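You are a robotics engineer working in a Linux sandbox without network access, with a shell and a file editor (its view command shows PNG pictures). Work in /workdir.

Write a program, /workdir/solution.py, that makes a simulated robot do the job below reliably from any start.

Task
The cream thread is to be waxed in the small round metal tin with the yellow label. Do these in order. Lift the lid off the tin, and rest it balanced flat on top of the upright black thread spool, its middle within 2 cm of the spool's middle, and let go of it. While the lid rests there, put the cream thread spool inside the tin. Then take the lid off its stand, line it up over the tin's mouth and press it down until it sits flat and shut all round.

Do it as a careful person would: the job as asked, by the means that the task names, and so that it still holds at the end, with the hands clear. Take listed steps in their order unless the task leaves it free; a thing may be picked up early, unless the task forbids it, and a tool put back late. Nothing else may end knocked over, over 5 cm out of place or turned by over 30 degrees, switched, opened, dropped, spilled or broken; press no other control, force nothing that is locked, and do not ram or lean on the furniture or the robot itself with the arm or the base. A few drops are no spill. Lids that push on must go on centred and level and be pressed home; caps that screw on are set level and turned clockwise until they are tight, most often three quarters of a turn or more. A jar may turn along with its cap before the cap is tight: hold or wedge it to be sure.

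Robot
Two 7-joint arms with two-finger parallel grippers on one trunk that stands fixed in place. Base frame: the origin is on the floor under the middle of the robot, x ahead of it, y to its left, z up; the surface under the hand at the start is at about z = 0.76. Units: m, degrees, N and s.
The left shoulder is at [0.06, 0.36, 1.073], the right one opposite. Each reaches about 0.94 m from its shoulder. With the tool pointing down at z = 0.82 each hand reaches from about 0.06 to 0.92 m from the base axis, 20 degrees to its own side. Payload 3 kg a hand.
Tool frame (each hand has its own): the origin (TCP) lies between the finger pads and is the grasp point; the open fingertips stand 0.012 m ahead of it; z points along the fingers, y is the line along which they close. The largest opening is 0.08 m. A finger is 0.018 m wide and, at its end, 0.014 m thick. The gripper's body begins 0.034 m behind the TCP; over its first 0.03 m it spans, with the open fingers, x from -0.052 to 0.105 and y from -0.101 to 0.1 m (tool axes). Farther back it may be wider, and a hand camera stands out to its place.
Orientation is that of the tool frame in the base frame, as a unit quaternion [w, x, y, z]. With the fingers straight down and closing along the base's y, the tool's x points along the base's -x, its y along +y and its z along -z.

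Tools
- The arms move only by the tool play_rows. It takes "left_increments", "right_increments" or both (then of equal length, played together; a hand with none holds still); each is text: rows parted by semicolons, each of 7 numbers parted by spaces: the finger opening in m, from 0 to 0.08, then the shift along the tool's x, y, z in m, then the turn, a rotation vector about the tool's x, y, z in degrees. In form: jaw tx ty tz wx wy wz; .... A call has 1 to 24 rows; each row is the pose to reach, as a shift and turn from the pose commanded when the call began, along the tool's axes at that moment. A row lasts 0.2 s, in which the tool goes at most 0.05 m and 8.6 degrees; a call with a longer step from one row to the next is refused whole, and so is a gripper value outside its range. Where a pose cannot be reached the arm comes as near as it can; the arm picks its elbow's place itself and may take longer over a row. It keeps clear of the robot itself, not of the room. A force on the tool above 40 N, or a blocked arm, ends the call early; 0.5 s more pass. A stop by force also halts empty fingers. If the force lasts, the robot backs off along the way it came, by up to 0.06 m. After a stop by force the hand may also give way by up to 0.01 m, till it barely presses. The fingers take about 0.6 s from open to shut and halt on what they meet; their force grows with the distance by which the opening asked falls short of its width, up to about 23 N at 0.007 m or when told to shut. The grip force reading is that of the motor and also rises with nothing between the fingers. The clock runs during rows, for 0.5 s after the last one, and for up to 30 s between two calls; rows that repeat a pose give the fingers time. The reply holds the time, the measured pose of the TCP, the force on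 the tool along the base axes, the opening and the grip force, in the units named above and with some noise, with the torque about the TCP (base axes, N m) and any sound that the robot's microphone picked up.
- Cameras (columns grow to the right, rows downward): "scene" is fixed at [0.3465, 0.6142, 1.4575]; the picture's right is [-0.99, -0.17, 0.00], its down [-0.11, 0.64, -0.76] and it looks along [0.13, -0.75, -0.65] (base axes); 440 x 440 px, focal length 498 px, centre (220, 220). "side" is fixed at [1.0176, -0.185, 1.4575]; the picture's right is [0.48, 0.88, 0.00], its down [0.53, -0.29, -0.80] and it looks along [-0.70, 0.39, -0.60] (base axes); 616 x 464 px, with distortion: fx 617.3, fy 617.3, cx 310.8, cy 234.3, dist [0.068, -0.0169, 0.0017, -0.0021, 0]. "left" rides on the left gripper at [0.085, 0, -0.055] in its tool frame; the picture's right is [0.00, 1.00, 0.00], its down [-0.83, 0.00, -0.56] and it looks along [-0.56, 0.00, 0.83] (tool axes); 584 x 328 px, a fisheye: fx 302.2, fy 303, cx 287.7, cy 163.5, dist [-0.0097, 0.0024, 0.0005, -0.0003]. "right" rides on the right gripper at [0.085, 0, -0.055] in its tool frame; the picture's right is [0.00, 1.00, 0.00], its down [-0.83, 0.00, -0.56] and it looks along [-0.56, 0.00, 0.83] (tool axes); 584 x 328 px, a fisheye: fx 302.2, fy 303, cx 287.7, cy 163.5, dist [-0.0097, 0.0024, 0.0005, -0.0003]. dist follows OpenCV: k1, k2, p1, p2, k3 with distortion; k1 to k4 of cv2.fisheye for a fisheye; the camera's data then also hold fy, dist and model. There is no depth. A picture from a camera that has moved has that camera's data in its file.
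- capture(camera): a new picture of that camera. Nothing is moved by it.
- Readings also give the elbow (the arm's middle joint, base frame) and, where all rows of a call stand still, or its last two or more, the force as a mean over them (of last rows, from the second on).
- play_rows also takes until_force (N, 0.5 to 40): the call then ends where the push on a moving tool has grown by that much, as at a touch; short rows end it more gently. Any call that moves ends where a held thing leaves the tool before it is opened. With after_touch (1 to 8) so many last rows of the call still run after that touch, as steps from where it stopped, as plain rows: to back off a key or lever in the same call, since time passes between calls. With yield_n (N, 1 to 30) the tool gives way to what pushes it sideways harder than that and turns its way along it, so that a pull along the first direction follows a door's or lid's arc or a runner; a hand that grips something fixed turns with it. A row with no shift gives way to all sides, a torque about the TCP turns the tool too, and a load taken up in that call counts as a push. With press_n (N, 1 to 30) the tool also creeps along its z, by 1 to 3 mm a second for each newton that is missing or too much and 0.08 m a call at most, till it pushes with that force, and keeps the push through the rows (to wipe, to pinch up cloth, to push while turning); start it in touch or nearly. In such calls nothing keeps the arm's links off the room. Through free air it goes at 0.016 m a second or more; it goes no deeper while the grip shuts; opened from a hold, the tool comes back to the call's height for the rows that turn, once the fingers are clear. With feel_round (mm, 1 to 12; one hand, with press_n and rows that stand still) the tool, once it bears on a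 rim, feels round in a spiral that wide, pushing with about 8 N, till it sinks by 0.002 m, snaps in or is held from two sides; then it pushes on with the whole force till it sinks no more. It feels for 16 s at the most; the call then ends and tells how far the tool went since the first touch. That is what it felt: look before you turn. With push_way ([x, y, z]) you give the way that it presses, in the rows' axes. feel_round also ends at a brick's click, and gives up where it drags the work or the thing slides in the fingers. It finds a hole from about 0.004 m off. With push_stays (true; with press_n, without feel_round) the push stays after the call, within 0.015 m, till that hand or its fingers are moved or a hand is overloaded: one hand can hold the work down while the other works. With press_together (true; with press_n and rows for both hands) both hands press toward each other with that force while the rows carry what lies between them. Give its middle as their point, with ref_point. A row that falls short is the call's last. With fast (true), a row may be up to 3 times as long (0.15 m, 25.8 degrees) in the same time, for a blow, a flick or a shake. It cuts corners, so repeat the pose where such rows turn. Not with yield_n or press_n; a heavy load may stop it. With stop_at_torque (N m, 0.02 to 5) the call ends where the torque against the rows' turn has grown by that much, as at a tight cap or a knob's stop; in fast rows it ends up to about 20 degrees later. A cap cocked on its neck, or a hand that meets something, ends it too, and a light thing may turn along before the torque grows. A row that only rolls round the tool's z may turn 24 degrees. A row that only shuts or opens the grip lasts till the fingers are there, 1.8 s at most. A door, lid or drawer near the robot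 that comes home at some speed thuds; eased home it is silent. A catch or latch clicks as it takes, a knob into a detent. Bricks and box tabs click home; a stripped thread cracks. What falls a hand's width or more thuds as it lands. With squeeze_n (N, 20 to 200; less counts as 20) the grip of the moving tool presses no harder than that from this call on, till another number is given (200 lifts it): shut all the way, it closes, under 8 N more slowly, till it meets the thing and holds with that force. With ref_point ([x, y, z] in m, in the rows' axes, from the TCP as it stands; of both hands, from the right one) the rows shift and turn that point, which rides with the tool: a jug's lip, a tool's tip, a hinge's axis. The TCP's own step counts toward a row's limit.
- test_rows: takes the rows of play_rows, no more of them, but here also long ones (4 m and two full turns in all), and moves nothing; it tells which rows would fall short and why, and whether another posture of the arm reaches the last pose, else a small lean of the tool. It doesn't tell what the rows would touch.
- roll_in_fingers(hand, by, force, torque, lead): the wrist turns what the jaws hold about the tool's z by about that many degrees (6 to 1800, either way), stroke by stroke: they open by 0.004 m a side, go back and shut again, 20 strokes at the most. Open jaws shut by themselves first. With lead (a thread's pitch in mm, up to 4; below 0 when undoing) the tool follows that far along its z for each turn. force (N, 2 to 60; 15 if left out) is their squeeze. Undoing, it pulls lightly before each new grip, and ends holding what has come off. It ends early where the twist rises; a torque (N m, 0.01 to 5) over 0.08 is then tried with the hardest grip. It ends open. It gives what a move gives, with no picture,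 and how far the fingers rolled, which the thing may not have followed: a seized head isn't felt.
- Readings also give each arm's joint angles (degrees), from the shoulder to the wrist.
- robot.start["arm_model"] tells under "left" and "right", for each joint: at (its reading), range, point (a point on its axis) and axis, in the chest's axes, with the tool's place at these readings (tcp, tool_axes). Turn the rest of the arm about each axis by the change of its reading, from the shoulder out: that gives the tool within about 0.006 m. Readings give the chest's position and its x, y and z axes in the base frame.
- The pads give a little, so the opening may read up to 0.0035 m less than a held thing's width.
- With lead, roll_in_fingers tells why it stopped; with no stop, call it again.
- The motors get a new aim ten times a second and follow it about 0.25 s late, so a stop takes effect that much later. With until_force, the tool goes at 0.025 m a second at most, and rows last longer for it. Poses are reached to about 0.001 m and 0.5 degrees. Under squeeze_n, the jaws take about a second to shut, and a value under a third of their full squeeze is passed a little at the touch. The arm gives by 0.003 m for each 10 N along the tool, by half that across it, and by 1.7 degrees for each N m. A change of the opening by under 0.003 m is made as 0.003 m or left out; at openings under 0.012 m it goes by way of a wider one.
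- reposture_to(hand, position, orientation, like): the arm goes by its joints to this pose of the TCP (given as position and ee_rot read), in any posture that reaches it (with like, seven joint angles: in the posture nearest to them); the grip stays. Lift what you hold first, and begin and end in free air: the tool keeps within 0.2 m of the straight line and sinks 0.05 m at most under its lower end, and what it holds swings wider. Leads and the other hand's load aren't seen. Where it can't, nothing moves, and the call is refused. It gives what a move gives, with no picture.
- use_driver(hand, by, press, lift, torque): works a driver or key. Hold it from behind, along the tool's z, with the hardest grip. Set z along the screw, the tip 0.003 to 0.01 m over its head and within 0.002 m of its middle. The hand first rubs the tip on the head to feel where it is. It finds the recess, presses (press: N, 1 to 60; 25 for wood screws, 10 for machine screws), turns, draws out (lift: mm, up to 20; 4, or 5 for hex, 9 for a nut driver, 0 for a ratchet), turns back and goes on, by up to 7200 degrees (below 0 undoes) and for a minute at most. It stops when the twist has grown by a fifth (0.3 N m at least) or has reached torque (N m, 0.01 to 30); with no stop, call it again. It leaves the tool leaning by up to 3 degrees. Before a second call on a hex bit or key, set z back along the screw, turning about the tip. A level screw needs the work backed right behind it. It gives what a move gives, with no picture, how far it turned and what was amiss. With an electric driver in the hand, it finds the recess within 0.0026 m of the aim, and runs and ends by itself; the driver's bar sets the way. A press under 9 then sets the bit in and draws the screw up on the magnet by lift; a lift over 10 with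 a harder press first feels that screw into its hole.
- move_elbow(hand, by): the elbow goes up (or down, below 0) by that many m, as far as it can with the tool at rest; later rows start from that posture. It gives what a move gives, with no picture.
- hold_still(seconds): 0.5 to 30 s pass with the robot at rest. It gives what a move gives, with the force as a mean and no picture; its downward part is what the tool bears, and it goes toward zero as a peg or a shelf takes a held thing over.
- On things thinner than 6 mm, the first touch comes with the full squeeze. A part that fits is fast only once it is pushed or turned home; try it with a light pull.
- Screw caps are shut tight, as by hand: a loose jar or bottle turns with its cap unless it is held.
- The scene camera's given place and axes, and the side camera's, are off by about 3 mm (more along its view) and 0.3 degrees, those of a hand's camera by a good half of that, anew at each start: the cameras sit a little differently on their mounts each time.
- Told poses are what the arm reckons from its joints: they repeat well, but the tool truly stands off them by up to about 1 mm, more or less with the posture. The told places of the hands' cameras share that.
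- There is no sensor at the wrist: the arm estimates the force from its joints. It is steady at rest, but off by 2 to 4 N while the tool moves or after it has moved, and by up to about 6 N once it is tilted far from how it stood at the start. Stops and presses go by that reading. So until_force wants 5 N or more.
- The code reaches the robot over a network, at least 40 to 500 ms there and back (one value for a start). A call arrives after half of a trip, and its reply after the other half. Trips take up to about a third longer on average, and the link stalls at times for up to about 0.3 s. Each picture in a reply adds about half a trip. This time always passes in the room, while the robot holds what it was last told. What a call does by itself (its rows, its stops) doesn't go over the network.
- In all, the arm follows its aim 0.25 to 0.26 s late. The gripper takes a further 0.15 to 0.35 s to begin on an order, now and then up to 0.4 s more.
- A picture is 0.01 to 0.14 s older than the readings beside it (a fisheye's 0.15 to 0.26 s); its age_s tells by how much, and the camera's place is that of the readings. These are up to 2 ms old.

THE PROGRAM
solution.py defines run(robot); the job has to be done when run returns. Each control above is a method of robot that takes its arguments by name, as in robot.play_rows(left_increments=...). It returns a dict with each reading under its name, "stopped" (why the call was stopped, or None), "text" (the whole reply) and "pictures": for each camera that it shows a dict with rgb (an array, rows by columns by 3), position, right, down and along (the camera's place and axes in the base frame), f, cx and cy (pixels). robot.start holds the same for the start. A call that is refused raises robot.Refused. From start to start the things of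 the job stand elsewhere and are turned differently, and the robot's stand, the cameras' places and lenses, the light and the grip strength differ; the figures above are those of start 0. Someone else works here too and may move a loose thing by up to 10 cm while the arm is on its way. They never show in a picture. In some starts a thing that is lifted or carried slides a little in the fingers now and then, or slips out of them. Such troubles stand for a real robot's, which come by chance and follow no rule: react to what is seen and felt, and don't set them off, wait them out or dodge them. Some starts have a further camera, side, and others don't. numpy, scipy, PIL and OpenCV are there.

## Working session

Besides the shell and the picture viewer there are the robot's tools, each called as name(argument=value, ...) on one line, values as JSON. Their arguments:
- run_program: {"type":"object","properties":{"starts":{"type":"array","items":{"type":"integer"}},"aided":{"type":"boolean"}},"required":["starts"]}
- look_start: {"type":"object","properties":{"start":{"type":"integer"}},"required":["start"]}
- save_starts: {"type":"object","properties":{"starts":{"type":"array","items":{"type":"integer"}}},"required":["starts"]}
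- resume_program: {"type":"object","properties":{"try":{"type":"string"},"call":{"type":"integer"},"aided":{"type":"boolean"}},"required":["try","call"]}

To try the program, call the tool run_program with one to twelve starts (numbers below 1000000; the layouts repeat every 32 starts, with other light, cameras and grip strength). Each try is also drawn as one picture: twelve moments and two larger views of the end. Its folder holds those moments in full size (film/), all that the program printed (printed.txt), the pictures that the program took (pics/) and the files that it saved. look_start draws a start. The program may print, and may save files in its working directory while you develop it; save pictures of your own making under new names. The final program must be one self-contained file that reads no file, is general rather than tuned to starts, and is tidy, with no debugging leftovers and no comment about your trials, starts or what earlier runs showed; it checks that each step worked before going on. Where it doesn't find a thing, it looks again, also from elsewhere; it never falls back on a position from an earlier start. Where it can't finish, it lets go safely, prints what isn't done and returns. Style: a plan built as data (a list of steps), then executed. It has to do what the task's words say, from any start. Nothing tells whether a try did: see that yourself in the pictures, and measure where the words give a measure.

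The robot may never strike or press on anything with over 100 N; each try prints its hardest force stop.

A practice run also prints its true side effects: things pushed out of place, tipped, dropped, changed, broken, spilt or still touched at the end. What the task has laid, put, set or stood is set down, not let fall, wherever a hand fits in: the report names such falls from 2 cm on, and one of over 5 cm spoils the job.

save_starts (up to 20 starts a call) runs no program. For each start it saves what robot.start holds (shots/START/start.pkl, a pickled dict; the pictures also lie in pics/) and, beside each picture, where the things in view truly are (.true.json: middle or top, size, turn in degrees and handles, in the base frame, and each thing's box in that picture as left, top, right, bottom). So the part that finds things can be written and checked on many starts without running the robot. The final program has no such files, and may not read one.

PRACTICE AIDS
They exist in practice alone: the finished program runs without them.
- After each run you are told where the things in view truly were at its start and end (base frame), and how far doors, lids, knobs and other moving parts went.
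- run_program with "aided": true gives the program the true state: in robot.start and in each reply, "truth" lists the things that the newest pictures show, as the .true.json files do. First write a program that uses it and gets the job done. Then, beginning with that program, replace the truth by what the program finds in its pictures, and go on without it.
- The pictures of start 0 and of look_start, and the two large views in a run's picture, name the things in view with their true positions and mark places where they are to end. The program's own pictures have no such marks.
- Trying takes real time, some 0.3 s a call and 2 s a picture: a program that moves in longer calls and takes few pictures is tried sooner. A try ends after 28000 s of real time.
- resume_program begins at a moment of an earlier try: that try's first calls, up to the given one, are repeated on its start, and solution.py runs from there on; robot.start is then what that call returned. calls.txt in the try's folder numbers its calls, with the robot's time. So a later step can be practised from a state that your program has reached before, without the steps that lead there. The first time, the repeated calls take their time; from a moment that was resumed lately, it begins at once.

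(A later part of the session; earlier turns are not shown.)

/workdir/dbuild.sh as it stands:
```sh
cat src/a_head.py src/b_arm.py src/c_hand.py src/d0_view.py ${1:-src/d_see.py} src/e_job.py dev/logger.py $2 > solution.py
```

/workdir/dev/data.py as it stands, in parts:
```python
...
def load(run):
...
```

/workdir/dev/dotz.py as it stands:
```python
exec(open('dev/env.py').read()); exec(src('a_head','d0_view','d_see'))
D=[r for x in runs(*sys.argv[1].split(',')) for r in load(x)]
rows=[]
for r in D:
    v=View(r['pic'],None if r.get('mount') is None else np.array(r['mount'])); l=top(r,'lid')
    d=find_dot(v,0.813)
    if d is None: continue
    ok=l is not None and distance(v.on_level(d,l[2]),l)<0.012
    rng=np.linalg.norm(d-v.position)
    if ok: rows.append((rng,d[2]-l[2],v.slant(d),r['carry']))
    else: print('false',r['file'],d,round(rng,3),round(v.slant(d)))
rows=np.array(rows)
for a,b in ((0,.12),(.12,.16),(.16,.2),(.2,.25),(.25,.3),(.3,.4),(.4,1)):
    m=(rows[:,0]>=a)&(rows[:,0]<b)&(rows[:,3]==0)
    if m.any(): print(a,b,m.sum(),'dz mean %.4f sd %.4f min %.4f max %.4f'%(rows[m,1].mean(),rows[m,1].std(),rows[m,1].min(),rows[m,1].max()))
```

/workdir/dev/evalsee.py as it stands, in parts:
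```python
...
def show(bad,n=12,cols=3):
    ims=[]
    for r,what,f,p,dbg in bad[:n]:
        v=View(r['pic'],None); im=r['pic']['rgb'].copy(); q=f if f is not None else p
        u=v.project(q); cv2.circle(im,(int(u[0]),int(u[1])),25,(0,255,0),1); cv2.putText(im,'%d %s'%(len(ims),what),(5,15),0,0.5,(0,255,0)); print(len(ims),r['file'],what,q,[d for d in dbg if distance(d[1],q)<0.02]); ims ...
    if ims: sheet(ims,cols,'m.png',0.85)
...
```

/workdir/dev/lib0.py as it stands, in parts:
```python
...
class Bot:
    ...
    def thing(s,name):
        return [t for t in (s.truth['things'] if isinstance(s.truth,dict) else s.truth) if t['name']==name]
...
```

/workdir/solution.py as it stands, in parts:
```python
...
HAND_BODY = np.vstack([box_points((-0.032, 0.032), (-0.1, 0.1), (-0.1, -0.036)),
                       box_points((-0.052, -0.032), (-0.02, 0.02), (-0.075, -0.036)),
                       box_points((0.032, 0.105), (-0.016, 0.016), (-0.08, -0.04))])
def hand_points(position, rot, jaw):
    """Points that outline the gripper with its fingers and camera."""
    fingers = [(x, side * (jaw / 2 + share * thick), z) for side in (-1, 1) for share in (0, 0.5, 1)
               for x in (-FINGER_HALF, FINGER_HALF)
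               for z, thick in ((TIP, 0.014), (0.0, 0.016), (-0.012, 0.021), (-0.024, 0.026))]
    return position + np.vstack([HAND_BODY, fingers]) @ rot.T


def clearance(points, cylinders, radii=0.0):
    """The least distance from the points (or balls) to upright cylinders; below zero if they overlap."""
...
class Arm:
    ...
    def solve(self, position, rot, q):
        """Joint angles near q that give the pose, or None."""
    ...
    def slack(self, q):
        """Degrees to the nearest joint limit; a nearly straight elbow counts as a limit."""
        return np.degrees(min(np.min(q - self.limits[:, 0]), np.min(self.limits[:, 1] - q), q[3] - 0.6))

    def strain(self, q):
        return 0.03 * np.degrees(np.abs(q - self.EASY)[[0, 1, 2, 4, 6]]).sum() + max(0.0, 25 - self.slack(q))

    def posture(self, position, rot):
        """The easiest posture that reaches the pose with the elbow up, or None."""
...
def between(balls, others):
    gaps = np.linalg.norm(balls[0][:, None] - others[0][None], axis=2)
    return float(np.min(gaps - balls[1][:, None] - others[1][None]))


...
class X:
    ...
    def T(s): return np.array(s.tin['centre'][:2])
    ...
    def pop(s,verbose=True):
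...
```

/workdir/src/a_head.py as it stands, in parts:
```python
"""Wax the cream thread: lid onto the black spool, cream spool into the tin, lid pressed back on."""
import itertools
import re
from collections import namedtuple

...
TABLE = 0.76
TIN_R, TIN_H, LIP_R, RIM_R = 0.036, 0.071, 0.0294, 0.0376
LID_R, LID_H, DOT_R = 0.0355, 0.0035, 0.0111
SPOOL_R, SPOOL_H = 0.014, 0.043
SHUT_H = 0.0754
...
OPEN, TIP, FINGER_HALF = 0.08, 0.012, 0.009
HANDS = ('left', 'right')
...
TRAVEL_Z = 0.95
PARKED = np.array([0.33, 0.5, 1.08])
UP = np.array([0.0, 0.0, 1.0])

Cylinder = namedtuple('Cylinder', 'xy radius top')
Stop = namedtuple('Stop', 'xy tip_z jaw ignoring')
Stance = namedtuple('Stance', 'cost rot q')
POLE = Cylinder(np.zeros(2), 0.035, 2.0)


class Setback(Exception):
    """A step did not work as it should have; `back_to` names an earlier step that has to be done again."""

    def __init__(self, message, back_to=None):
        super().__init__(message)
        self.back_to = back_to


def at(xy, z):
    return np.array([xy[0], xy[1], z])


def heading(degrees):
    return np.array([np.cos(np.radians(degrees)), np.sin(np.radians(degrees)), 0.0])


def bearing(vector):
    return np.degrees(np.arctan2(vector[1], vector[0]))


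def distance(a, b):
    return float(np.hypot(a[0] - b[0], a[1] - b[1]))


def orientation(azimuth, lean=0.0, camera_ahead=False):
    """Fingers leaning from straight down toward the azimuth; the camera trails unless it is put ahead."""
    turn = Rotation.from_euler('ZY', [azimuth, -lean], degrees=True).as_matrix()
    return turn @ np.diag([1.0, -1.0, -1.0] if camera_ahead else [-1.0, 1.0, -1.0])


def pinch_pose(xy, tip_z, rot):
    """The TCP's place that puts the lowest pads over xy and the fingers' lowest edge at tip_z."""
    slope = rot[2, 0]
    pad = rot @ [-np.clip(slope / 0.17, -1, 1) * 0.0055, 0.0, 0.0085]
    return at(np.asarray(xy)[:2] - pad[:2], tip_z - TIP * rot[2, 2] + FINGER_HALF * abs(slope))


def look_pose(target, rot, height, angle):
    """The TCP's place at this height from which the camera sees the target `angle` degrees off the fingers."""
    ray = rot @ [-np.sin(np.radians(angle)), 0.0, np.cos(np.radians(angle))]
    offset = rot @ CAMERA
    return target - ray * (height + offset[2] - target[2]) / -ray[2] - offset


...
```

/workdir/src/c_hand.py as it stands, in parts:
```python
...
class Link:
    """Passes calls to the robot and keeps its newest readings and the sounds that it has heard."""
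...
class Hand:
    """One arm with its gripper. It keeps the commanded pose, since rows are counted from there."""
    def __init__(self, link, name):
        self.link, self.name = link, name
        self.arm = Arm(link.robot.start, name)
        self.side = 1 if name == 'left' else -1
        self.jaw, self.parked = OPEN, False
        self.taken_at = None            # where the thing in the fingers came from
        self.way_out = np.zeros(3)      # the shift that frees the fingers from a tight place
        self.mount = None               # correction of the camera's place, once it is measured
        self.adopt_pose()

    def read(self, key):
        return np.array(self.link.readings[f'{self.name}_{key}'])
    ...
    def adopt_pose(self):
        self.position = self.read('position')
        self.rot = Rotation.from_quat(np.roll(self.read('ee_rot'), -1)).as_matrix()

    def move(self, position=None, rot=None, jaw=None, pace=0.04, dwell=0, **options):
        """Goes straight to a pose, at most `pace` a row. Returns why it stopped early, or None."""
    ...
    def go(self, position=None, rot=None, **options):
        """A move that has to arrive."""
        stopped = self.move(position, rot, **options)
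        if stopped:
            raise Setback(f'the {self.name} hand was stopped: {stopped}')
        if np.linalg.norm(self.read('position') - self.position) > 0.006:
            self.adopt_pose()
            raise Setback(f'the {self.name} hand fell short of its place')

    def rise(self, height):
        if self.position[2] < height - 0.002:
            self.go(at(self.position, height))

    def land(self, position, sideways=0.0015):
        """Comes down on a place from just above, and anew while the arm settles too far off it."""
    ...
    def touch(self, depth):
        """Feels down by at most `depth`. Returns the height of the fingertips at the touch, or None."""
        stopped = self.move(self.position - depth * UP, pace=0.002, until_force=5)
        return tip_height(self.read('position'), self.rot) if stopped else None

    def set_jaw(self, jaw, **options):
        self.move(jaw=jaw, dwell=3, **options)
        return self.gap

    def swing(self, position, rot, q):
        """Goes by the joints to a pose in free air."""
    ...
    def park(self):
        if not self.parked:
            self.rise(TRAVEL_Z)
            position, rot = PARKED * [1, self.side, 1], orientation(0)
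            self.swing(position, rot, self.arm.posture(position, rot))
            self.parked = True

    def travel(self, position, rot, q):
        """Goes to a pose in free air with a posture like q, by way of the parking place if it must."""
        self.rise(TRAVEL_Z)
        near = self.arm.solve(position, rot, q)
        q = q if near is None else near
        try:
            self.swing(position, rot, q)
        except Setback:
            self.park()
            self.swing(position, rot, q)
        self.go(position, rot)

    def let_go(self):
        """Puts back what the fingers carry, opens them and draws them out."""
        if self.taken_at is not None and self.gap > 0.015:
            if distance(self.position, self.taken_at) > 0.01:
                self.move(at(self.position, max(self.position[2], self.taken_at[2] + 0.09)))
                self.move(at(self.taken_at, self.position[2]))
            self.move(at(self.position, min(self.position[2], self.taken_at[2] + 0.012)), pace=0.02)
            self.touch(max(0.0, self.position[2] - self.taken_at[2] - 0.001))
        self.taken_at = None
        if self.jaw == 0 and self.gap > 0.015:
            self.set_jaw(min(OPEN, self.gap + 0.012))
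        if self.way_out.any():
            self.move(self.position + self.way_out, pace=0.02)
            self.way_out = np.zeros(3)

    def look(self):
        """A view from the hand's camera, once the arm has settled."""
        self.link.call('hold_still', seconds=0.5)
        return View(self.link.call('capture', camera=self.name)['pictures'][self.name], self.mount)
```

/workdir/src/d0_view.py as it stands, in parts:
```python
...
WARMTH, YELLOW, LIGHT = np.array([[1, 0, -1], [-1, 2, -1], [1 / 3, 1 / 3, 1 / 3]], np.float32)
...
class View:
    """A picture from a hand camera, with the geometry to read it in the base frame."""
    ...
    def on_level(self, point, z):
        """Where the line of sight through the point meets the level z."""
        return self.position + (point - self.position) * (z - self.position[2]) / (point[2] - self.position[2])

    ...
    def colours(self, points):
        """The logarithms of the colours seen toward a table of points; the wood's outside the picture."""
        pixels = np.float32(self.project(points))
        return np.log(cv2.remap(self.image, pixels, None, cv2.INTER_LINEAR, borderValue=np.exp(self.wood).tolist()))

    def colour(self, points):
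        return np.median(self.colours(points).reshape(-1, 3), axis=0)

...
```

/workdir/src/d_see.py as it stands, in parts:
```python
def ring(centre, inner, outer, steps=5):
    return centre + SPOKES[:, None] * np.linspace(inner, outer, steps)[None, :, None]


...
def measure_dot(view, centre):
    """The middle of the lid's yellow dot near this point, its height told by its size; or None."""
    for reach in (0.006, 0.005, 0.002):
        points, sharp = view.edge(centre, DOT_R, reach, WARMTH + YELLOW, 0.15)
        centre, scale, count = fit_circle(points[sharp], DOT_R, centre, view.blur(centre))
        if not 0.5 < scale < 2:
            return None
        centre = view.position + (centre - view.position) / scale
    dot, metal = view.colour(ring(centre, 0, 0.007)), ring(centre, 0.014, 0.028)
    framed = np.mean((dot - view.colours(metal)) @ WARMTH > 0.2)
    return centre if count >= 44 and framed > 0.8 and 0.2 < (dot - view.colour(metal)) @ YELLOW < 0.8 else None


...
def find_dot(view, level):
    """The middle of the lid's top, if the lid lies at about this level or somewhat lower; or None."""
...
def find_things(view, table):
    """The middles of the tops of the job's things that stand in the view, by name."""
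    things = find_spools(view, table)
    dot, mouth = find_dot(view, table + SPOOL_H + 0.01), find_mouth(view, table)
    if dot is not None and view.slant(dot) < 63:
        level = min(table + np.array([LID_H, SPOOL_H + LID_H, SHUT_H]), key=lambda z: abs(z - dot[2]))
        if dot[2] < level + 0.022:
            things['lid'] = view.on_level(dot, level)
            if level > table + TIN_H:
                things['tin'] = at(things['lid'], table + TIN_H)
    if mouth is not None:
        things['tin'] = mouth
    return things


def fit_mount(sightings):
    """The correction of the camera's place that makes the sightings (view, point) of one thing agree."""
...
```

View /workdir/m.png

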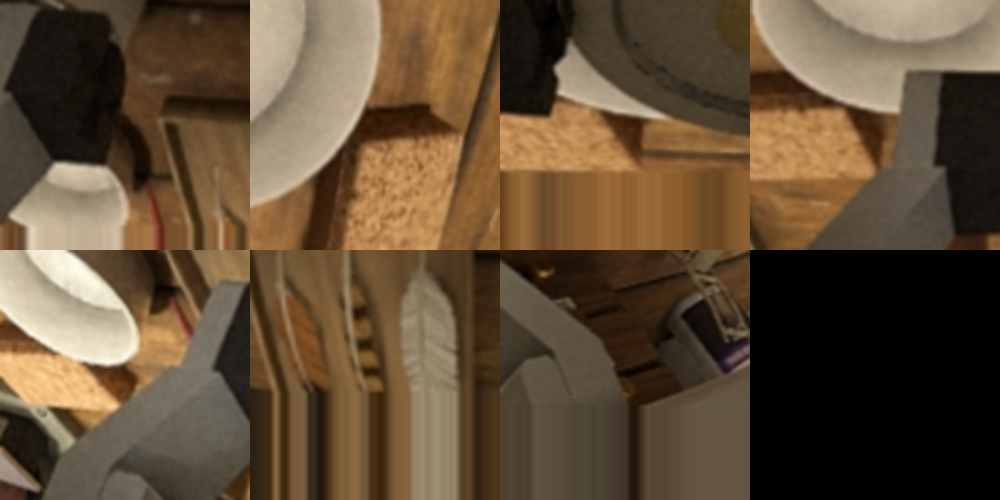

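```bash
cd /workdir && python - <<'E'
s=open('src/d_see.py').read()
s=s.replace('''    dot, metal = view.colour(ring(centre, 0, 0.007)), ring(centre, 0.014, 0.028)
    framed = np.mean((dot - view.colours(metal)) @ WARMTH > 0.2)
    return centre if count >= 44 and framed > 0.8 and 0.2 < (dot - view.colour(metal)) @ YELLOW < 0.8 else None
''','''    contrast = view.colour(ring(centre, 0, 0.007)) - view.colours(ring(centre, 0.014, 0.028))
    least, most = np.percentile(contrast @ WARMTH, [8, 92])
    framed = least > 0.2 and most - least < 0.6
    return centre if count >= 44 and framed and 0.25 < np.median(contrast @ YELLOW) < 0.8 else None
''')
s=s.replace('''        if dot[2] < level + 0.022:
            things['lid'] = view.on_level(dot, level)
            if level > table + TIN_H:
                things['tin'] = at(things['lid'], table + TIN_H)
''','''        if abs(dot[2] - level) < 0.015:
            things['lid'] = view.on_level(dot, level)
''')
open('src/d_see.py','w').write(s)

s=open('src/c_hand.py').read()
s=s.replace('''        stopped = self.move(position, rot, **options)
        if stopped:
            raise Setback(f'the {self.name} hand was stopped: {stopped}')
''','''        stopped = self.move(position, rot, **options)
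        self.check_hold()
        if stopped:
            raise Setback(f'the {self.name} hand was stopped: {stopped}')
''')
s=s.replace('''    def rise(self, height):''','''    def check_hold(self):
        if self.load and self.gap < self.load.width - 0.003:
            raise Setback(f'the {self.load.name} has slipped out of the fingers')

    def rise(self, height):''')
s=s.replace('''        self.taken_at = None            # where the thing in the fingers came from
''','''        self.load = None                # what the fingers carry
''')
s=s.replace('''        if self.taken_at is not None and self.gap > 0.015:
            if distance(self.position, self.taken_at) > 0.01:
                self.move(at(self.position, max(self.position[2], self.taken_at[2] + 0.09)))
                self.move(at(self.taken_at, self.position[2]))
            self.move(at(self.position, min(self.position[2], self.taken_at[2] + 0.012)), pace=0.02)
            self.touch(max(0.0, self.position[2] - self.taken_at[2] - 0.001))
        self.taken_at = None
''','''        load, self.load = self.load, None
        if load and self.gap > 0.015:
            if distance(self.position, load.origin) > 0.01:
                self.move(at(self.position, max(self.position[2], self.load_height(load))))
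                self.move(at(load.origin, self.position[2]), load.rot)
            self.move(at(self.position, min(self.position[2], load.origin[2] + 0.012)), pace=0.02)
            self.touch(max(0.0, self.position[2] - load.origin[2] - 0.001))
''')
s=s.replace("self.load_height(load)","load.origin[2] + 0.09")
open('src/c_hand.py','w').write(s)

s=open('src/a_head.py').read()
s=s.replace('''Stance = namedtuple('Stance', 'cost rot q')
''','''Stance = namedtuple('Stance', 'cost rot q')
Load = namedtuple('Load', 'name width origin rot offset')
''')
s=s.replace('''UP = np.array([0.0, 0.0, 1.0])
''','''UP = np.array([0.0, 0.0, 1.0])

# The hand cameras sweep the bench along these lanes (y), stopping at these stations (x, lean).
SWEEP_LANES, SWEEP_STATIONS, SWEEP_Z = (0.06, 0.3), ((0.3, -15), (0.46, -8), (0.62, 5)), 1.0
''')
open('src/a_head.py','w').write(s)
E
cat > src/e_job.py <<'E'


# ---------------------------------------------------------------- the job

class Job:
    """What is known of the things, and the steps that work on them."""

    def __init__(self, robot):
        self.link = Link(robot)
        self.hands = [Hand(self.link, name) for name in HANDS]
        self.places = {}                # the middle of each thing's top, by name
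        self.table = TABLE
        self.gauge = None               # the hand and stance that felt the shut lid, and where they felt it
        self.lay_error = np.zeros(3)    # how far off centre the lid comes to lie

    @property
    def lid_fast(self):
        """The lid pops as it leaves its seat and snaps as it takes again."""
        return self.link.sounds[-1:] != ['pop']

    # ------------------------------------------------------------ looking

    def observe(self, hand):
        """Takes a picture with the hand's camera and notes the things that stand in it."""
        hand.look()
        hand.check_hold()
        seen = find_things(hand.view, self.table)
        if hand.load:
            seen.pop(hand.load.name, None)
        if 'lid' in seen and seen['lid'][2] > self.table + TIN_H:
            seen['tin'] = at(seen['lid'], self.table + TIN_H)
        self.places.update(seen)

    def look_for(self, *names):
        """Sweeps the bench with the hand cameras till the named things are seen. Returns those that are not."""
        for lane, hand in itertools.product(SWEEP_LANES, self.hands):
            if all(name in self.places for name in names):
                break
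            for x, lean in SWEEP_STATIONS:
                position, rot = np.array([x, hand.side * lane, SWEEP_Z]), orientation(0, lean)
                q = hand.arm.posture(position, rot)
                if q is not None:
                    self.take_turn(hand).travel(position, rot, q, jaw=0.0)
                    self.observe(hand)
        return [name for name in names if name not in self.places]

    def search(self, *names):
        missing = self.look_for(*names)
        if missing:
            raise Setback(f'not found: {", ".join(missing)}')

    def sight(self, hand, name, within=0.02):
        """Where the thing is now; it is a setback if it is not about where it was."""
        before, home = self.places.pop(name), hand.position
        self.observe(hand)
        for aside in (0.02, -0.02):
            if name not in self.places:
                hand.go(home + aside * hand.rot[:, 1] + 0.02 * UP)
                self.observe(hand)
                hand.go(home)
        if name not in self.places:
            raise Setback(f'the {name} is no longer where it was')
        if np.linalg.norm(self.places[name] - before) > within:
            raise Setback(f'the {name} has moved')
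        return self.places[name]

    def calibrate(self, hand, name):
        """Measures how the camera sits on the hand, from several views of one thing."""
        rot, place, sightings = hand.rot, self.places[name], []
        for roll, above, angle in ((0, 0.01, 46), (-40, 0.04, 40), (-40, 0.09, 22), (40, 0.09, 22), (40, 0.02, 44)):
            turned = rot @ Rotation.from_euler('z', roll, degrees=True).as_matrix()
            position = look_pose(place, turned, self.carry_height(turned) + above, angle)
            q = hand.arm.solve(position, turned, hand.joints)
            if q is not None and hand.arm.slack(q) > 3:
                hand.go(position, turned)
                point = find_things(hand.look(), self.table).get(name)
                if point is not None and np.linalg.norm(point - place) < 0.008:
                    sightings.append((hand.view, point))
        hand.go(at(place, max(hand.position[2], self.carry_height(rot) + 0.02)), rot)
        if len(sightings) >= 3:
            hand.mount = fit_mount(sightings)

    def lid_is_on(self, name):
        lid, stand = self.places['lid'], self.places[name]
        return distance(lid, stand) < (TIN_R if name == 'tin' else SPOOL_R) and abs(lid[2] - stand[2] - 0.004) < 0.012

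    # ------------------------------------------------------------ choosing how to reach

    def room(self, position, rot, jaw, ignoring):
        """How far the hand in this pose keeps from the things, and its body from the bench."""
        radii = {'tin': TIN_R, 'lid': LID_R}
        obstacles = [Cylinder(place[:2], radii.get(name, SPOOL_R), place[2])
                     for name, place in self.places.items() if name not in ignoring]
        points = hand_points(position, rot, jaw)
        return min(clearance(points, obstacles), points[:len(HAND_BODY), 2].min() - self.table)

    def carry_height(self, rot):
        """The TCP's height at which the whole hand passes over the tin."""
        return self.table + SHUT_H + 0.014 - hand_points(np.zeros(3), rot, OPEN)[:, 2].min()

    def stance(self, hand, lean, stop, before):
        """The best orientation for a grip at this stop; it follows on from the stance before, if there is one."""
        options = []
        for azimuth in range(-165, 181, 15):
            rot = orientation(azimuth, lean)
            position = pinch_pose(stop.xy, stop.tip_z, rot)
            room = self.room(position, rot, stop.jaw, stop.ignoring)
            turn = 0 if before is None else np.degrees(Rotation.from_matrix(before.rot.T @ rot).magnitude())
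            if room > 0.003 and turn < 100:
                options.append((1500 * max(0.0, 0.015 - room) + 0.08 * abs(azimuth) + 0.03 * turn, position, rot))
        for cost, position, rot in sorted(options, key=lambda option: option[0]):
            q = hand.arm.posture(position, rot) if before is None else hand.arm.solve(position, rot, before.q)
            if q is None or hand.arm.slack(q) < 8:
                continue
            over = look_pose(at(stop.xy, stop.tip_z), rot, stop.tip_z + 0.08, 22)
            if all(hand.arm.solve(place, rot, q) is not None for place in (over, at(position, TRAVEL_Z))):
                return Stance(cost + hand.arm.strain(q), rot, q)
        return None

    def reach(self, *stops):
        """The hand and its stance at each stop, with one lean for all so that a carried thing stays level."""
        options = []
        for lean, hand in itertools.product((0, 14, 25, 34), self.hands):
            if any(cost < lean for cost, _, _ in options):
                break
            stances = []
            for stop in stops:
                stances.append(self.stance(hand, lean, stop, stances[-1] if stances else None))
                if stances[-1] is None:
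                    break
            else:
                cost = np.mean([stance.cost for stance in stances]) + lean + 4 * (hand.mount is None)
                options.append((cost, hand, stances))
        if not options:
            raise Setback('neither hand can reach there')
        return min(options, key=lambda option: option[0])[1:]

    def take_turn(self, hand):
        """Parks the other hand, so that this one has the bench to itself."""
        for other in self.hands:
            if other is not hand:
                other.park()
        return hand

    def approach(self, hand, stance, name, jaw):
        """Comes over a thing, looking from high up and again from close by. Returns its place."""
        self.take_turn(hand).travel(at(self.places[name], TRAVEL_Z), stance.rot, stance.q, jaw)
        place = self.sight(hand, name, 0.03)
        if hand.mount is None and self.gauge:
            self.calibrate(hand, name)
        hand.go(look_pose(place, stance.rot, max(self.carry_height(stance.rot), place[2] + 0.06), 38))
        return self.sight(hand, name)

    def descend(self, hand, stop, above):
        """Brings the fingertips straight down to this far above the stop, if there is still room for the hand."""
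        goal = pinch_pose(stop.xy, stop.tip_z, hand.rot)
        if self.room(goal, hand.rot, stop.jaw, stop.ignoring) < 0.001:
            raise Setback('something has come in the way')
        hand.go(at(goal, hand.position[2]))
        hand.way_out = (above + 0.03) * UP
        hand.go(goal + above * UP, pace=0.005, until_force=10)

    def pick_up(self, hand, name, height):
        """Lifts the thing that the fingers have closed on."""
        offset = hand.rot.T @ (self.places.pop(name) - hand.read('position'))
        hand.load, hand.way_out = Load(name, hand.gap, hand.position, hand.rot, offset), np.zeros(3)
        hand.go(at(hand.position, height))

    # ------------------------------------------------------------ opening the tin

    def top_stop(self):
        return Stop(self.places['lid'], self.table + SHUT_H, 0.0, ('lid', 'tin'))

    def gauge_tin(self):
        """Feels the height of the shut lid: the measure for all grips, and for the lid when it is back."""
        self.search('lid', 'tin', 'black', 'cream')
        hand, (stance,) = self.reach(self.top_stop())
        lid = self.approach(hand, stance, 'lid', 0.0)
        self.descend(hand, self.top_stop(), 0.015)
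        height = hand.touch(0.03)
        hand.let_go()
        if height is None:
            raise Setback('the fingers did not meet the lid')
        self.table, self.gauge = height - SHUT_H, (hand, stance, at(lid, height))

    def over_lid(self):
        """Brings the hand that gauged the tin over the lid again, or whichever reaches it if it has moved."""
        self.search('lid', 'tin')
        hand, stance, felt = self.gauge
        if distance(self.places['lid'], felt) > 0.03:
            hand, (stance,) = self.reach(self.top_stop())
        return hand, self.approach(hand, stance, 'lid', 0.0)

    def hold_poses(self, azimuth):
        """The poses of the hand that holds the tin from one side and of the one that pinches its lid."""
        tin, pull_rot = self.places['tin'], orientation(azimuth + 180, 42)
        return ((at(tin - 0.008 * heading(azimuth), self.table + 0.061), orientation(azimuth, 63, camera_ahead=True)),
                (pinch_pose(tin, self.table + TIN_H, pull_rot), pull_rot))

    def hold_room(self, azimuth):
        (hold, hold_rot), pull = self.hold_poses(azimuth)
        way_in = [(hold - back * heading(azimuth), hold_rot) for back in (0.0, 0.025, 0.05)]
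        return min(self.room(*pose, OPEN, ('tin', 'lid')) for pose in (*way_in, pull))

    def hold_plan(self):
        """Which hand holds the tin, toward which azimuth, and the postures of both arms."""
        options = []
        for hands, azimuth in itertools.product((self.hands, self.hands[::-1]), range(-135, 136, 15)):
            room = self.hold_room(azimuth)
            if room < 0.003:
                continue
            postures = [hand.arm.posture(*pose) for hand, pose in zip(hands, self.hold_poses(azimuth))]
            if any(q is None for q in postures):
                continue
            balls = [hand.arm.balls(q) for hand, q in zip(hands, postures)]
            space = min(between(*balls), *(clearance(centres, [POLE], radii) for centres, radii in balls))
            if space > 0.02:
                cost = (sum(hand.arm.strain(q) for hand, q in zip(hands, postures)) + 200 * max(0.0, 0.08 - space)
                        + 1500 * max(0.0, 0.012 - room) + 30 * max(0.0, 0.2 - heading(azimuth)[0]))
                options.append((cost, hands, azimuth, postures))
        if not options:
            raise Setback('there is no room to hold the tin')
        return min(options, key=lambda option: option[0])[1:]

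    def loosen_lid(self):
        """One hand holds the tin down while the other pulls the lid out of its seat and leaves it lying on it."""
        _, lid = self.over_lid()
        (holder, puller), azimuth, (hold_q, pull_q) = self.hold_plan()
        (hold, hold_rot), (_, pull_rot) = self.hold_poses(azimuth)
        toward = heading(azimuth)

        self.take_turn(holder).travel(at(hold - 0.05 * toward, TRAVEL_Z + 0.01), hold_rot, hold_q, OPEN)
        self.sight(holder, 'lid')
        holder.go(hold - 0.05 * toward + 0.05 * UP)
        self.sight(holder, 'lid', 0.012)
        if self.hold_room(azimuth) < 0:
            raise Setback('something has come in the way')
        holder.go(hold - 0.045 * toward, until_force=10)
        self.sight(holder, 'lid', 0.012)
        holder.way_out = -0.05 * toward
        holder.go(hold, pace=0.005, until_force=10)
        if not 0.068 < holder.set_jaw(0.0, squeeze_n=200) < 0.075:
            raise Setback('the tin is not in the grip')

        over = pinch_pose(lid, self.table + SHUT_H + 0.008, pull_rot)
        puller.travel(at(over + 0.09 * toward, TRAVEL_Z + 0.01), pull_rot, pull_q, 0.045)
        puller.way_out = 0.07 * toward + 0.07 * UP
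        puller.go(over + 0.015 * (toward + UP))
        puller.go(over)
        self.pull_lid(puller, lid)
        for hand in (puller, holder):
            hand.let_go()
            hand.park()
        if self.lid_fast:
            raise Setback('the lid did not come loose')

    def pull_lid(self, hand, lid):
        """Feels for the lid's top, pinches its rim and pulls till it pops."""
        top = hand.touch(0.014)
        if top is None:
            raise Setback('the fingers did not meet the lid')
        hand.go(hand.position + 0.005 * UP)
        hand.set_jaw(OPEN)
        seat = pinch_pose(lid, top - 0.0038, hand.rot)
        hand.land(seat)
        hand.set_jaw(0.0, squeeze_n=200)
        for lift in (0.007, 0.015):
            if self.lid_fast and hand.gap > 0.06:
                hand.move(seat + lift * UP, pace=0.0015, dwell=2)
        if hand.gap > 0.06:
            hand.move(seat + 0.004 * UP, pace=0.004)
        hand.set_jaw(OPEN)
        hand.go(hand.position + 0.012 * UP)

    # ------------------------------------------------------------ moving the lid

    def lid_stop(self, stand):
        """Where the fingertips are when they hold the lid on the tin or on the black spool."""
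        height = {'tin': SHUT_H - 0.0038, 'black': SPOOL_H + LID_H - 0.007}[stand]
        return Stop(self.places[stand], self.table + height, OPEN, ('lid', stand))

    def take_lid(self, target):
        """Grips the lid where it lies and lifts it. Returns the hand and its stance for the target."""
        self.search('lid', 'tin', 'black')
        stand = next((name for name in ('tin', 'black') if self.lid_is_on(name)), None)
        if stand == 'tin' and self.lid_fast:
            self.loosen_lid()
        lid = self.places['lid']
        stop = self.lid_stop(stand) if stand else Stop(lid, max(self.table, lid[2] - 0.007), OPEN, ('lid',))
        hand, (taking, laying) = self.reach(stop._replace(xy=lid), self.lid_stop(target))
        lid, tip_z = self.approach(hand, taking, 'lid', OPEN), stop.tip_z
        self.descend(hand, stop._replace(xy=lid), 0.012)
        if tip_z < self.table + 0.005:
            tip_z = (hand.touch(0.018) or tip_z) + 0.0003
        for higher in (0.0, 0.0008, 0.0016):
            hand.land(pinch_pose(lid, tip_z + higher, hand.rot))
            if hand.set_jaw(0.0, squeeze_n=20) < 0.0703 or stand != 'tin':
                break
            hand.set_jaw(OPEN)
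        if not 0.066 < hand.gap < 0.0706:
            raise Setback('the lid is not in the grip')
        self.pick_up(hand, 'lid', self.carry_height(hand.rot))
        return hand, laying

    def lid_offset(self, hand):
        """From the TCP to the middle of the lid's top, as the newest picture shows it or else as it was gripped."""
        position, offset = hand.read('position'), hand.rot @ (hand.load.offset * [1, 0, 1])
        dot = find_dot(hand.view, position[2] + offset[2])
        if dot is not None and np.linalg.norm(dot - position - offset) < 0.02:
            return hand.view.on_level(dot, position[2] + offset[2]) - position
        return offset

    def rest_lid(self):
        """Lays the lid flat on the black spool."""
        hand, laying = self.take_lid('black')
        hand.go(look_pose(self.places['black'], laying.rot, self.carry_height(laying.rot), 24), laying.rot)
        top = self.sight(hand, 'black', 0.03) + LID_H * UP
        rest = top - self.lid_offset(hand)
        hand.go(at(rest, hand.position[2]))
        hand.go(rest + 0.008 * UP, pace=0.005, until_force=10)
        touched = hand.touch(0.014)
        hand.check_hold()
        if touched is None:
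            raise Setback('the lid did not come down on the black spool')
        hand.load, hand.way_out = None, 0.03 * UP
        hand.go(hand.position + 0.001 * UP)
        hand.let_go()
        self.places['lid'] = top
        hand.go(look_pose(top, hand.rot, self.carry_height(hand.rot) + 0.02, 38))
        self.sight(hand, 'lid', 0.009)

    def lay_lid(self):
        """Lays the lid on the tin's mouth, centred and without pressing it."""
        hand, laying = self.take_lid('tin')
        height = self.carry_height(laying.rot) + 0.02
        hand.go(look_pose(self.places['tin'], laying.rot, height, 28), laying.rot)
        top = at(self.sight(hand, 'tin', 0.03), self.table + SHUT_H)
        rest = top + 0.002 * UP - self.lid_offset(hand) - self.lay_error
        rest[2] = max(rest[2], pinch_pose(top, self.table + TIN_H + 0.001, hand.rot)[2])
        hand.go(at(rest, height))
        hand.land(rest, sideways=0.0007)
        hand.load, hand.way_out = None, 0.02 * UP
        hand.let_go()
        self.places['lid'] = top
        hand.go(look_pose(top, hand.rot, height, 38))
        miss = self.sight(hand, 'lid') - top
        if np.linalg.norm(miss) > 0.0022:
            self.lay_error += np.clip(0.6 * miss, -0.002, 0.002)
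            raise Setback('the lid lies off centre')

    def press_lid(self):
        """Drives the lid home with a firm push in its middle, and feels that it sits as low as it did all round."""
        hand, lid = self.over_lid()
        if not self.lid_is_on('tin'):
            raise Setback('the lid is not on the tin', back_to=Job.lay_lid)
        shut = self.table + SHUT_H
        give = 0.003 + 0.018 * distance(lid, hand.arm.base) ** 2     # the arm is softer the farther it reaches
        self.descend(hand, self.top_stop(), 0.012)
        for depth in (give, 1.5 * give):
            if not self.lid_fast:
                hand.move(pinch_pose(lid, shut - depth, hand.rot), pace=(0.012 + depth) / 2, dwell=3)
                hand.go(pinch_pose(lid, shut + 0.012, hand.rot), dwell=2)
        if not self.lid_fast:
            raise Setback('the lid did not snap shut', back_to=Job.lay_lid)
        heights = []
        for azimuth in (0, 120, 240):
            hand.go(pinch_pose(lid + 0.02 * heading(azimuth), shut + 0.005, hand.rot))
            heights.append(hand.touch(0.009))
            hand.go(at(hand.position, hand.position[2] + 0.006))
        if None in heights or max(heights) > shut + 0.0008:
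            raise Setback('the lid has caught without going home', back_to=Job.lay_lid)

    # ------------------------------------------------------------ the cream spool

    def mouth_stop(self):
        return Stop(self.places['tin'], self.table + TIN_H - 0.0165, 0.031, ('tin',))

    def lower_spool(self):
        """Takes the cream spool by its top, lowers it as far into the tin as the fingers go, and frees it there."""
        stop = Stop(self.places['cream'], self.table + SPOOL_H - 0.009, 0.052, ('cream',))
        hand, (taking, lowering) = self.reach(stop, self.mouth_stop())
        self.descend(hand, stop._replace(xy=self.approach(hand, taking, 'cream', stop.jaw)), 0.0)
        if not 0.022 < hand.set_jaw(0.0, squeeze_n=20) < 0.03:
            raise Setback('the cream spool is not in the grip')
        height = hand.position[2] + TIN_H + 0.015
        self.pick_up(hand, 'cream', height)
        hand.go(look_pose(self.places['tin'], lowering.rot, height, 27), lowering.rot)
        self.sight(hand, 'tin', 0.03)
        self.descend(hand, self.mouth_stop(), 0.006)
        hand.move(hand.position - 0.006 * UP, pace=0.003, until_force=6)
        hand.load = None
        hand.set_jaw(0.031)
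        if hand.set_jaw(0.0) > 0.005:
            hand.set_jaw(0.034)
            hand.go(hand.position + 0.012 * UP, pace=0.004)
            hand.set_jaw(0.0)
        return hand

    def load_tin(self):
        """Puts the cream spool in the open tin, and feels that it is there."""
        self.search('tin', 'black', 'lid')
        if not self.lid_is_on('black'):
            raise Setback('the lid is not on the black spool', back_to=Job.rest_lid)
        if self.look_for('cream'):
            hand, (stance,) = self.reach(self.mouth_stop())
            self.approach(hand, stance, 'tin', 0.0)
            self.descend(hand, self.mouth_stop(), 0.0)
        else:
            hand = self.lower_spool()
        felt = hand.touch(0.027)
        hand.way_out = np.zeros(3)
        hand.go(at(hand.position, self.carry_height(hand.rot)), pace=0.02)
        if felt is None:
            raise Setback('the cream spool is not in the tin')

    # ------------------------------------------------------------ ending

    def let_go(self):
        for hand in sorted(self.hands, key=lambda hand: -hand.position[2]):
            with contextlib.suppress(Setback):
                hand.let_go()

    def clear_hands(self):
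        self.let_go()
        for hand in sorted(self.hands, key=lambda hand: -hand.position[2]):
            hand.park()


Step = namedtuple('Step', 'name action')

PLAN = [
    Step('find and gauge the tin', Job.gauge_tin),
    Step('pull the lid loose', Job.loosen_lid),
    Step('rest the lid on the black spool', Job.rest_lid),
    Step('put the cream spool in the tin', Job.load_tin),
    Step('lay the lid on the tin', Job.lay_lid),
    Step('press the lid shut', Job.press_lid),
    Step('take the hands away', Job.clear_hands),
]
TRIES = 6


def run(robot):
    job, setbacks, index = Job(robot), Counter(), 0
    while index < len(PLAN):
        step = PLAN[index]
        try:
            step.action(job)
            print(f'done: {step.name}')
            index += 1
        except Setback as setback:
            print(f'{step.name}: {setback}')
            job.let_go()
            setbacks[step] += 1
            index = [planned.action for planned in PLAN].index(setback.back_to or step.action)
            if setbacks[step] >= TRIES:
                print('not done: ' + '; '.join(planned.name for planned in PLAN[index:]))
                with contextlib.suppress(Setback):
                    job.clear_hands()
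                return
E
python - <<'E'
s=open('/workdir/src/a_head.py').read()
s=s.replace('import itertools\n','import contextlib\nimport itertools\n').replace('from collections import namedtuple','from collections import Counter, namedtuple')
s=s.replace('`back_to` names an earlier step that has to be done again','`back_to` is an earlier step that has to be done again')
s=s.replace("Stop = namedtuple('Stop', 'xy tip_z jaw ignoring')","Stop = namedtuple('Stop', 'xy tip_z jaw ignoring')")
open('/workdir/src/a_head.py','w').write(s)
s=open('/workdir/src/c_hand.py').read()
s=s.replace('''    def travel(self, position, rot, q):''','''    def travel(self, position, rot, q, jaw):''')
s=s.replace('''            self.swing(position, rot, q)
        self.go(position, rot)
''','''            self.swing(position, rot, q)
        self.go(position, rot, jaw=jaw, dwell=3 * (jaw != self.jaw))
''')
s=s.replace('''        return View(self.link.call('capture', camera=self.name)['pictures'][self.name], self.mount)
''','''        self.view = View(self.link.call('capture', camera=self.name)['pictures'][self.name], self.mount)
        return self.view
''')
s=s.replace('''        self.adopt_pose()

    def read(''','''        self.view = None                # the newest picture
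        self.adopt_pose()

    def read(''')
open('/workdir/src/c_hand.py','w').write(s)
E
cat > dev/logger.py <<'E'

import json,sys as _sys
LOG=open('log.txt','w'); REC=open('rec.jsonl','w'); IDS={}; LAST={}
def print(*a): LOG.write(' '.join(str(v) for v in a)+'\n'); LOG.flush()
np.set_printoptions(precision=4,suppress=True,linewidth=200)
def _ident(truth):
    out={}; sp=[t for t in truth if t['name']=='thread spool']
    if not IDS:
        IDS.update(zip(('black','cream'),sp))
    for t in truth:
        if t['name']=='lid': out['lid']=t
        if t['name']=='small wax polish tin': out['tin']=t
    rest=[]
    for t in sp:
        k=[k for k in IDS if k not in out and np.linalg.norm(np.array(IDS[k]['centre'])-t['centre'])<0.006]
        if k: out[k[0]]=IDS[k[0]]=t
        else: rest.append(t)
    for t in rest:
        if 'brown' not in IDS and t['yaw']==-90: out['brown']=IDS['brown']=t; continue
        k=[k for k in ('cream','black') if k not in out]
        if k:
            k=min(k,key=lambda k:abs((IDS[k]['yaw']-t['yaw']+180)%360-180)*0.002+np.linalg.norm(np.array(IDS[k]['centre'])-t['centre'])); out[k]=IDS[k]=t
    return out
_look=Hand.look
def look(self):
    if not IDS and self.link.robot.start.get('truth'): _ident(self.link.robot.start['truth'])
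    v=_look(self); r=self.link.readings
    truth=_ident(r['truth']) if r.get('truth') else {}
    LAST.clear(); LAST.update(truth)
    f=_sys._getframe(1); tags=[]
    while f and f.f_code.co_name!='run': tags.append(f.f_code.co_name); f=f.f_back
    REC.write(json.dumps(dict(hand=self.name,cam=v.told[0].tolist(),tags=tags,t=r['clock'],gap=self.gap,jaw=self.jaw,pos=self.read('position').tolist(),rot=self.rot.tolist(),mount=None if self.mount is None else list(self.mount),carry=self.load and self.load.name,
        offset=self.load and self.load.offset.tolist(),truth={k:{a:t.get(a) for a in ('centre','tilt','yaw','box','foot_top_z')} for k,t in truth.items()}))+'\n'); REC.flush()
    return v
Hand.look=look
def _wrap(cls,name,show):
    f=getattr(cls,name)
    def g(self,*a,**k):
        r=f(self,*a,**k); print('   ',name,show(self,a,r)); return r
    setattr(cls,name,g)
def _azl(R): return (round(bearing(-R[:,0])),round(np.degrees(np.arccos(min(1,-R[2,2])))))
def _err(name,p): return (np.round((p-LAST[name]['centre'])[:2]*1000,1) if name in LAST else '')
_wrap(Job,'reach',lambda s,a,r:(r[0].name,[(_azl(x.rot),round(x.cost)) for x in r[1]],'t=%.0f'%s.link.readings['clock']))
_wrap(Job,'hold_plan',lambda s,a,r:(r[0][0].name,r[1]))
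_wrap(Job,'sight',lambda s,a,r:'%s %s %s err %s'%(a[0].name[0],a[1],r,_err(a[1],r)))
_wrap(Job,'calibrate',lambda s,a,r:a[0].mount)
_wrap(Job,'look_for',lambda s,a,r:(a,r))
_wrap(Hand,'touch',lambda s,a,r:r and round(float(r),4))
_wrap(Hand,'set_jaw',lambda s,a,r:(a,r,s.link.sounds))
_wrap(Job,'lid_offset',lambda s,a,r:'seen %s grip %s true %s'%(a[0].rot.T@r,a[0].load.offset,'lid' in LAST and (a[0].rot.T@(LAST['lid']['centre']+0.002*UP-a[0].read('position')),LAST['lid']['tilt'])))
_call=Link.call
def call(self,control,**k):
    r=_call(self,control,**k)
    f=_sys._getframe(2).f_code.co_name
    if r.get('stopped') and f!='touch': print('    STOP',f,r['stopped'])
    if 'thud' in r['text']: print('    THUD',f)
    if f=='press_lid': print('    press',[(r[h+'_position'][2],r[h+'_force'][2]) for h in HANDS if r[h+'_position'][2]<0.9],self.sounds)
    return r
Link.call=call
E
sh dbuild.sh && python -c "import ast;ast.parse(open('solution.py').read())" && python -m pyflakes solution.py 2>/dev/null; OMP_NUM_THREADS=1 python dev/dotz.py 023,024
```

```text
0 0.12 8 dz mean -0.0017 sd 0.0016 min -0.0046 max 0.0006
0.12 0.16 67 dz mean -0.0019 sd 0.0013 min -0.0048 max 0.0019
0.16 0.2 56 dz mean -0.0020 sd 0.0016 min -0.0053 max 0.0018
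0.2 0.25 21 dz mean -0.0032 sd 0.0019 min -0.0072 max 0.0012
0.25 0.3 2 dz mean -0.0033 sd 0.0020 min -0.0053 max -0.0013
0.3 0.4 11 dz mean 0.0001 sd 0.0030 min -0.0035 max 0.0063
0.4 1 2 dz mean 0.0002 sd 0.0009 min -0.0006 max 0.0011
```

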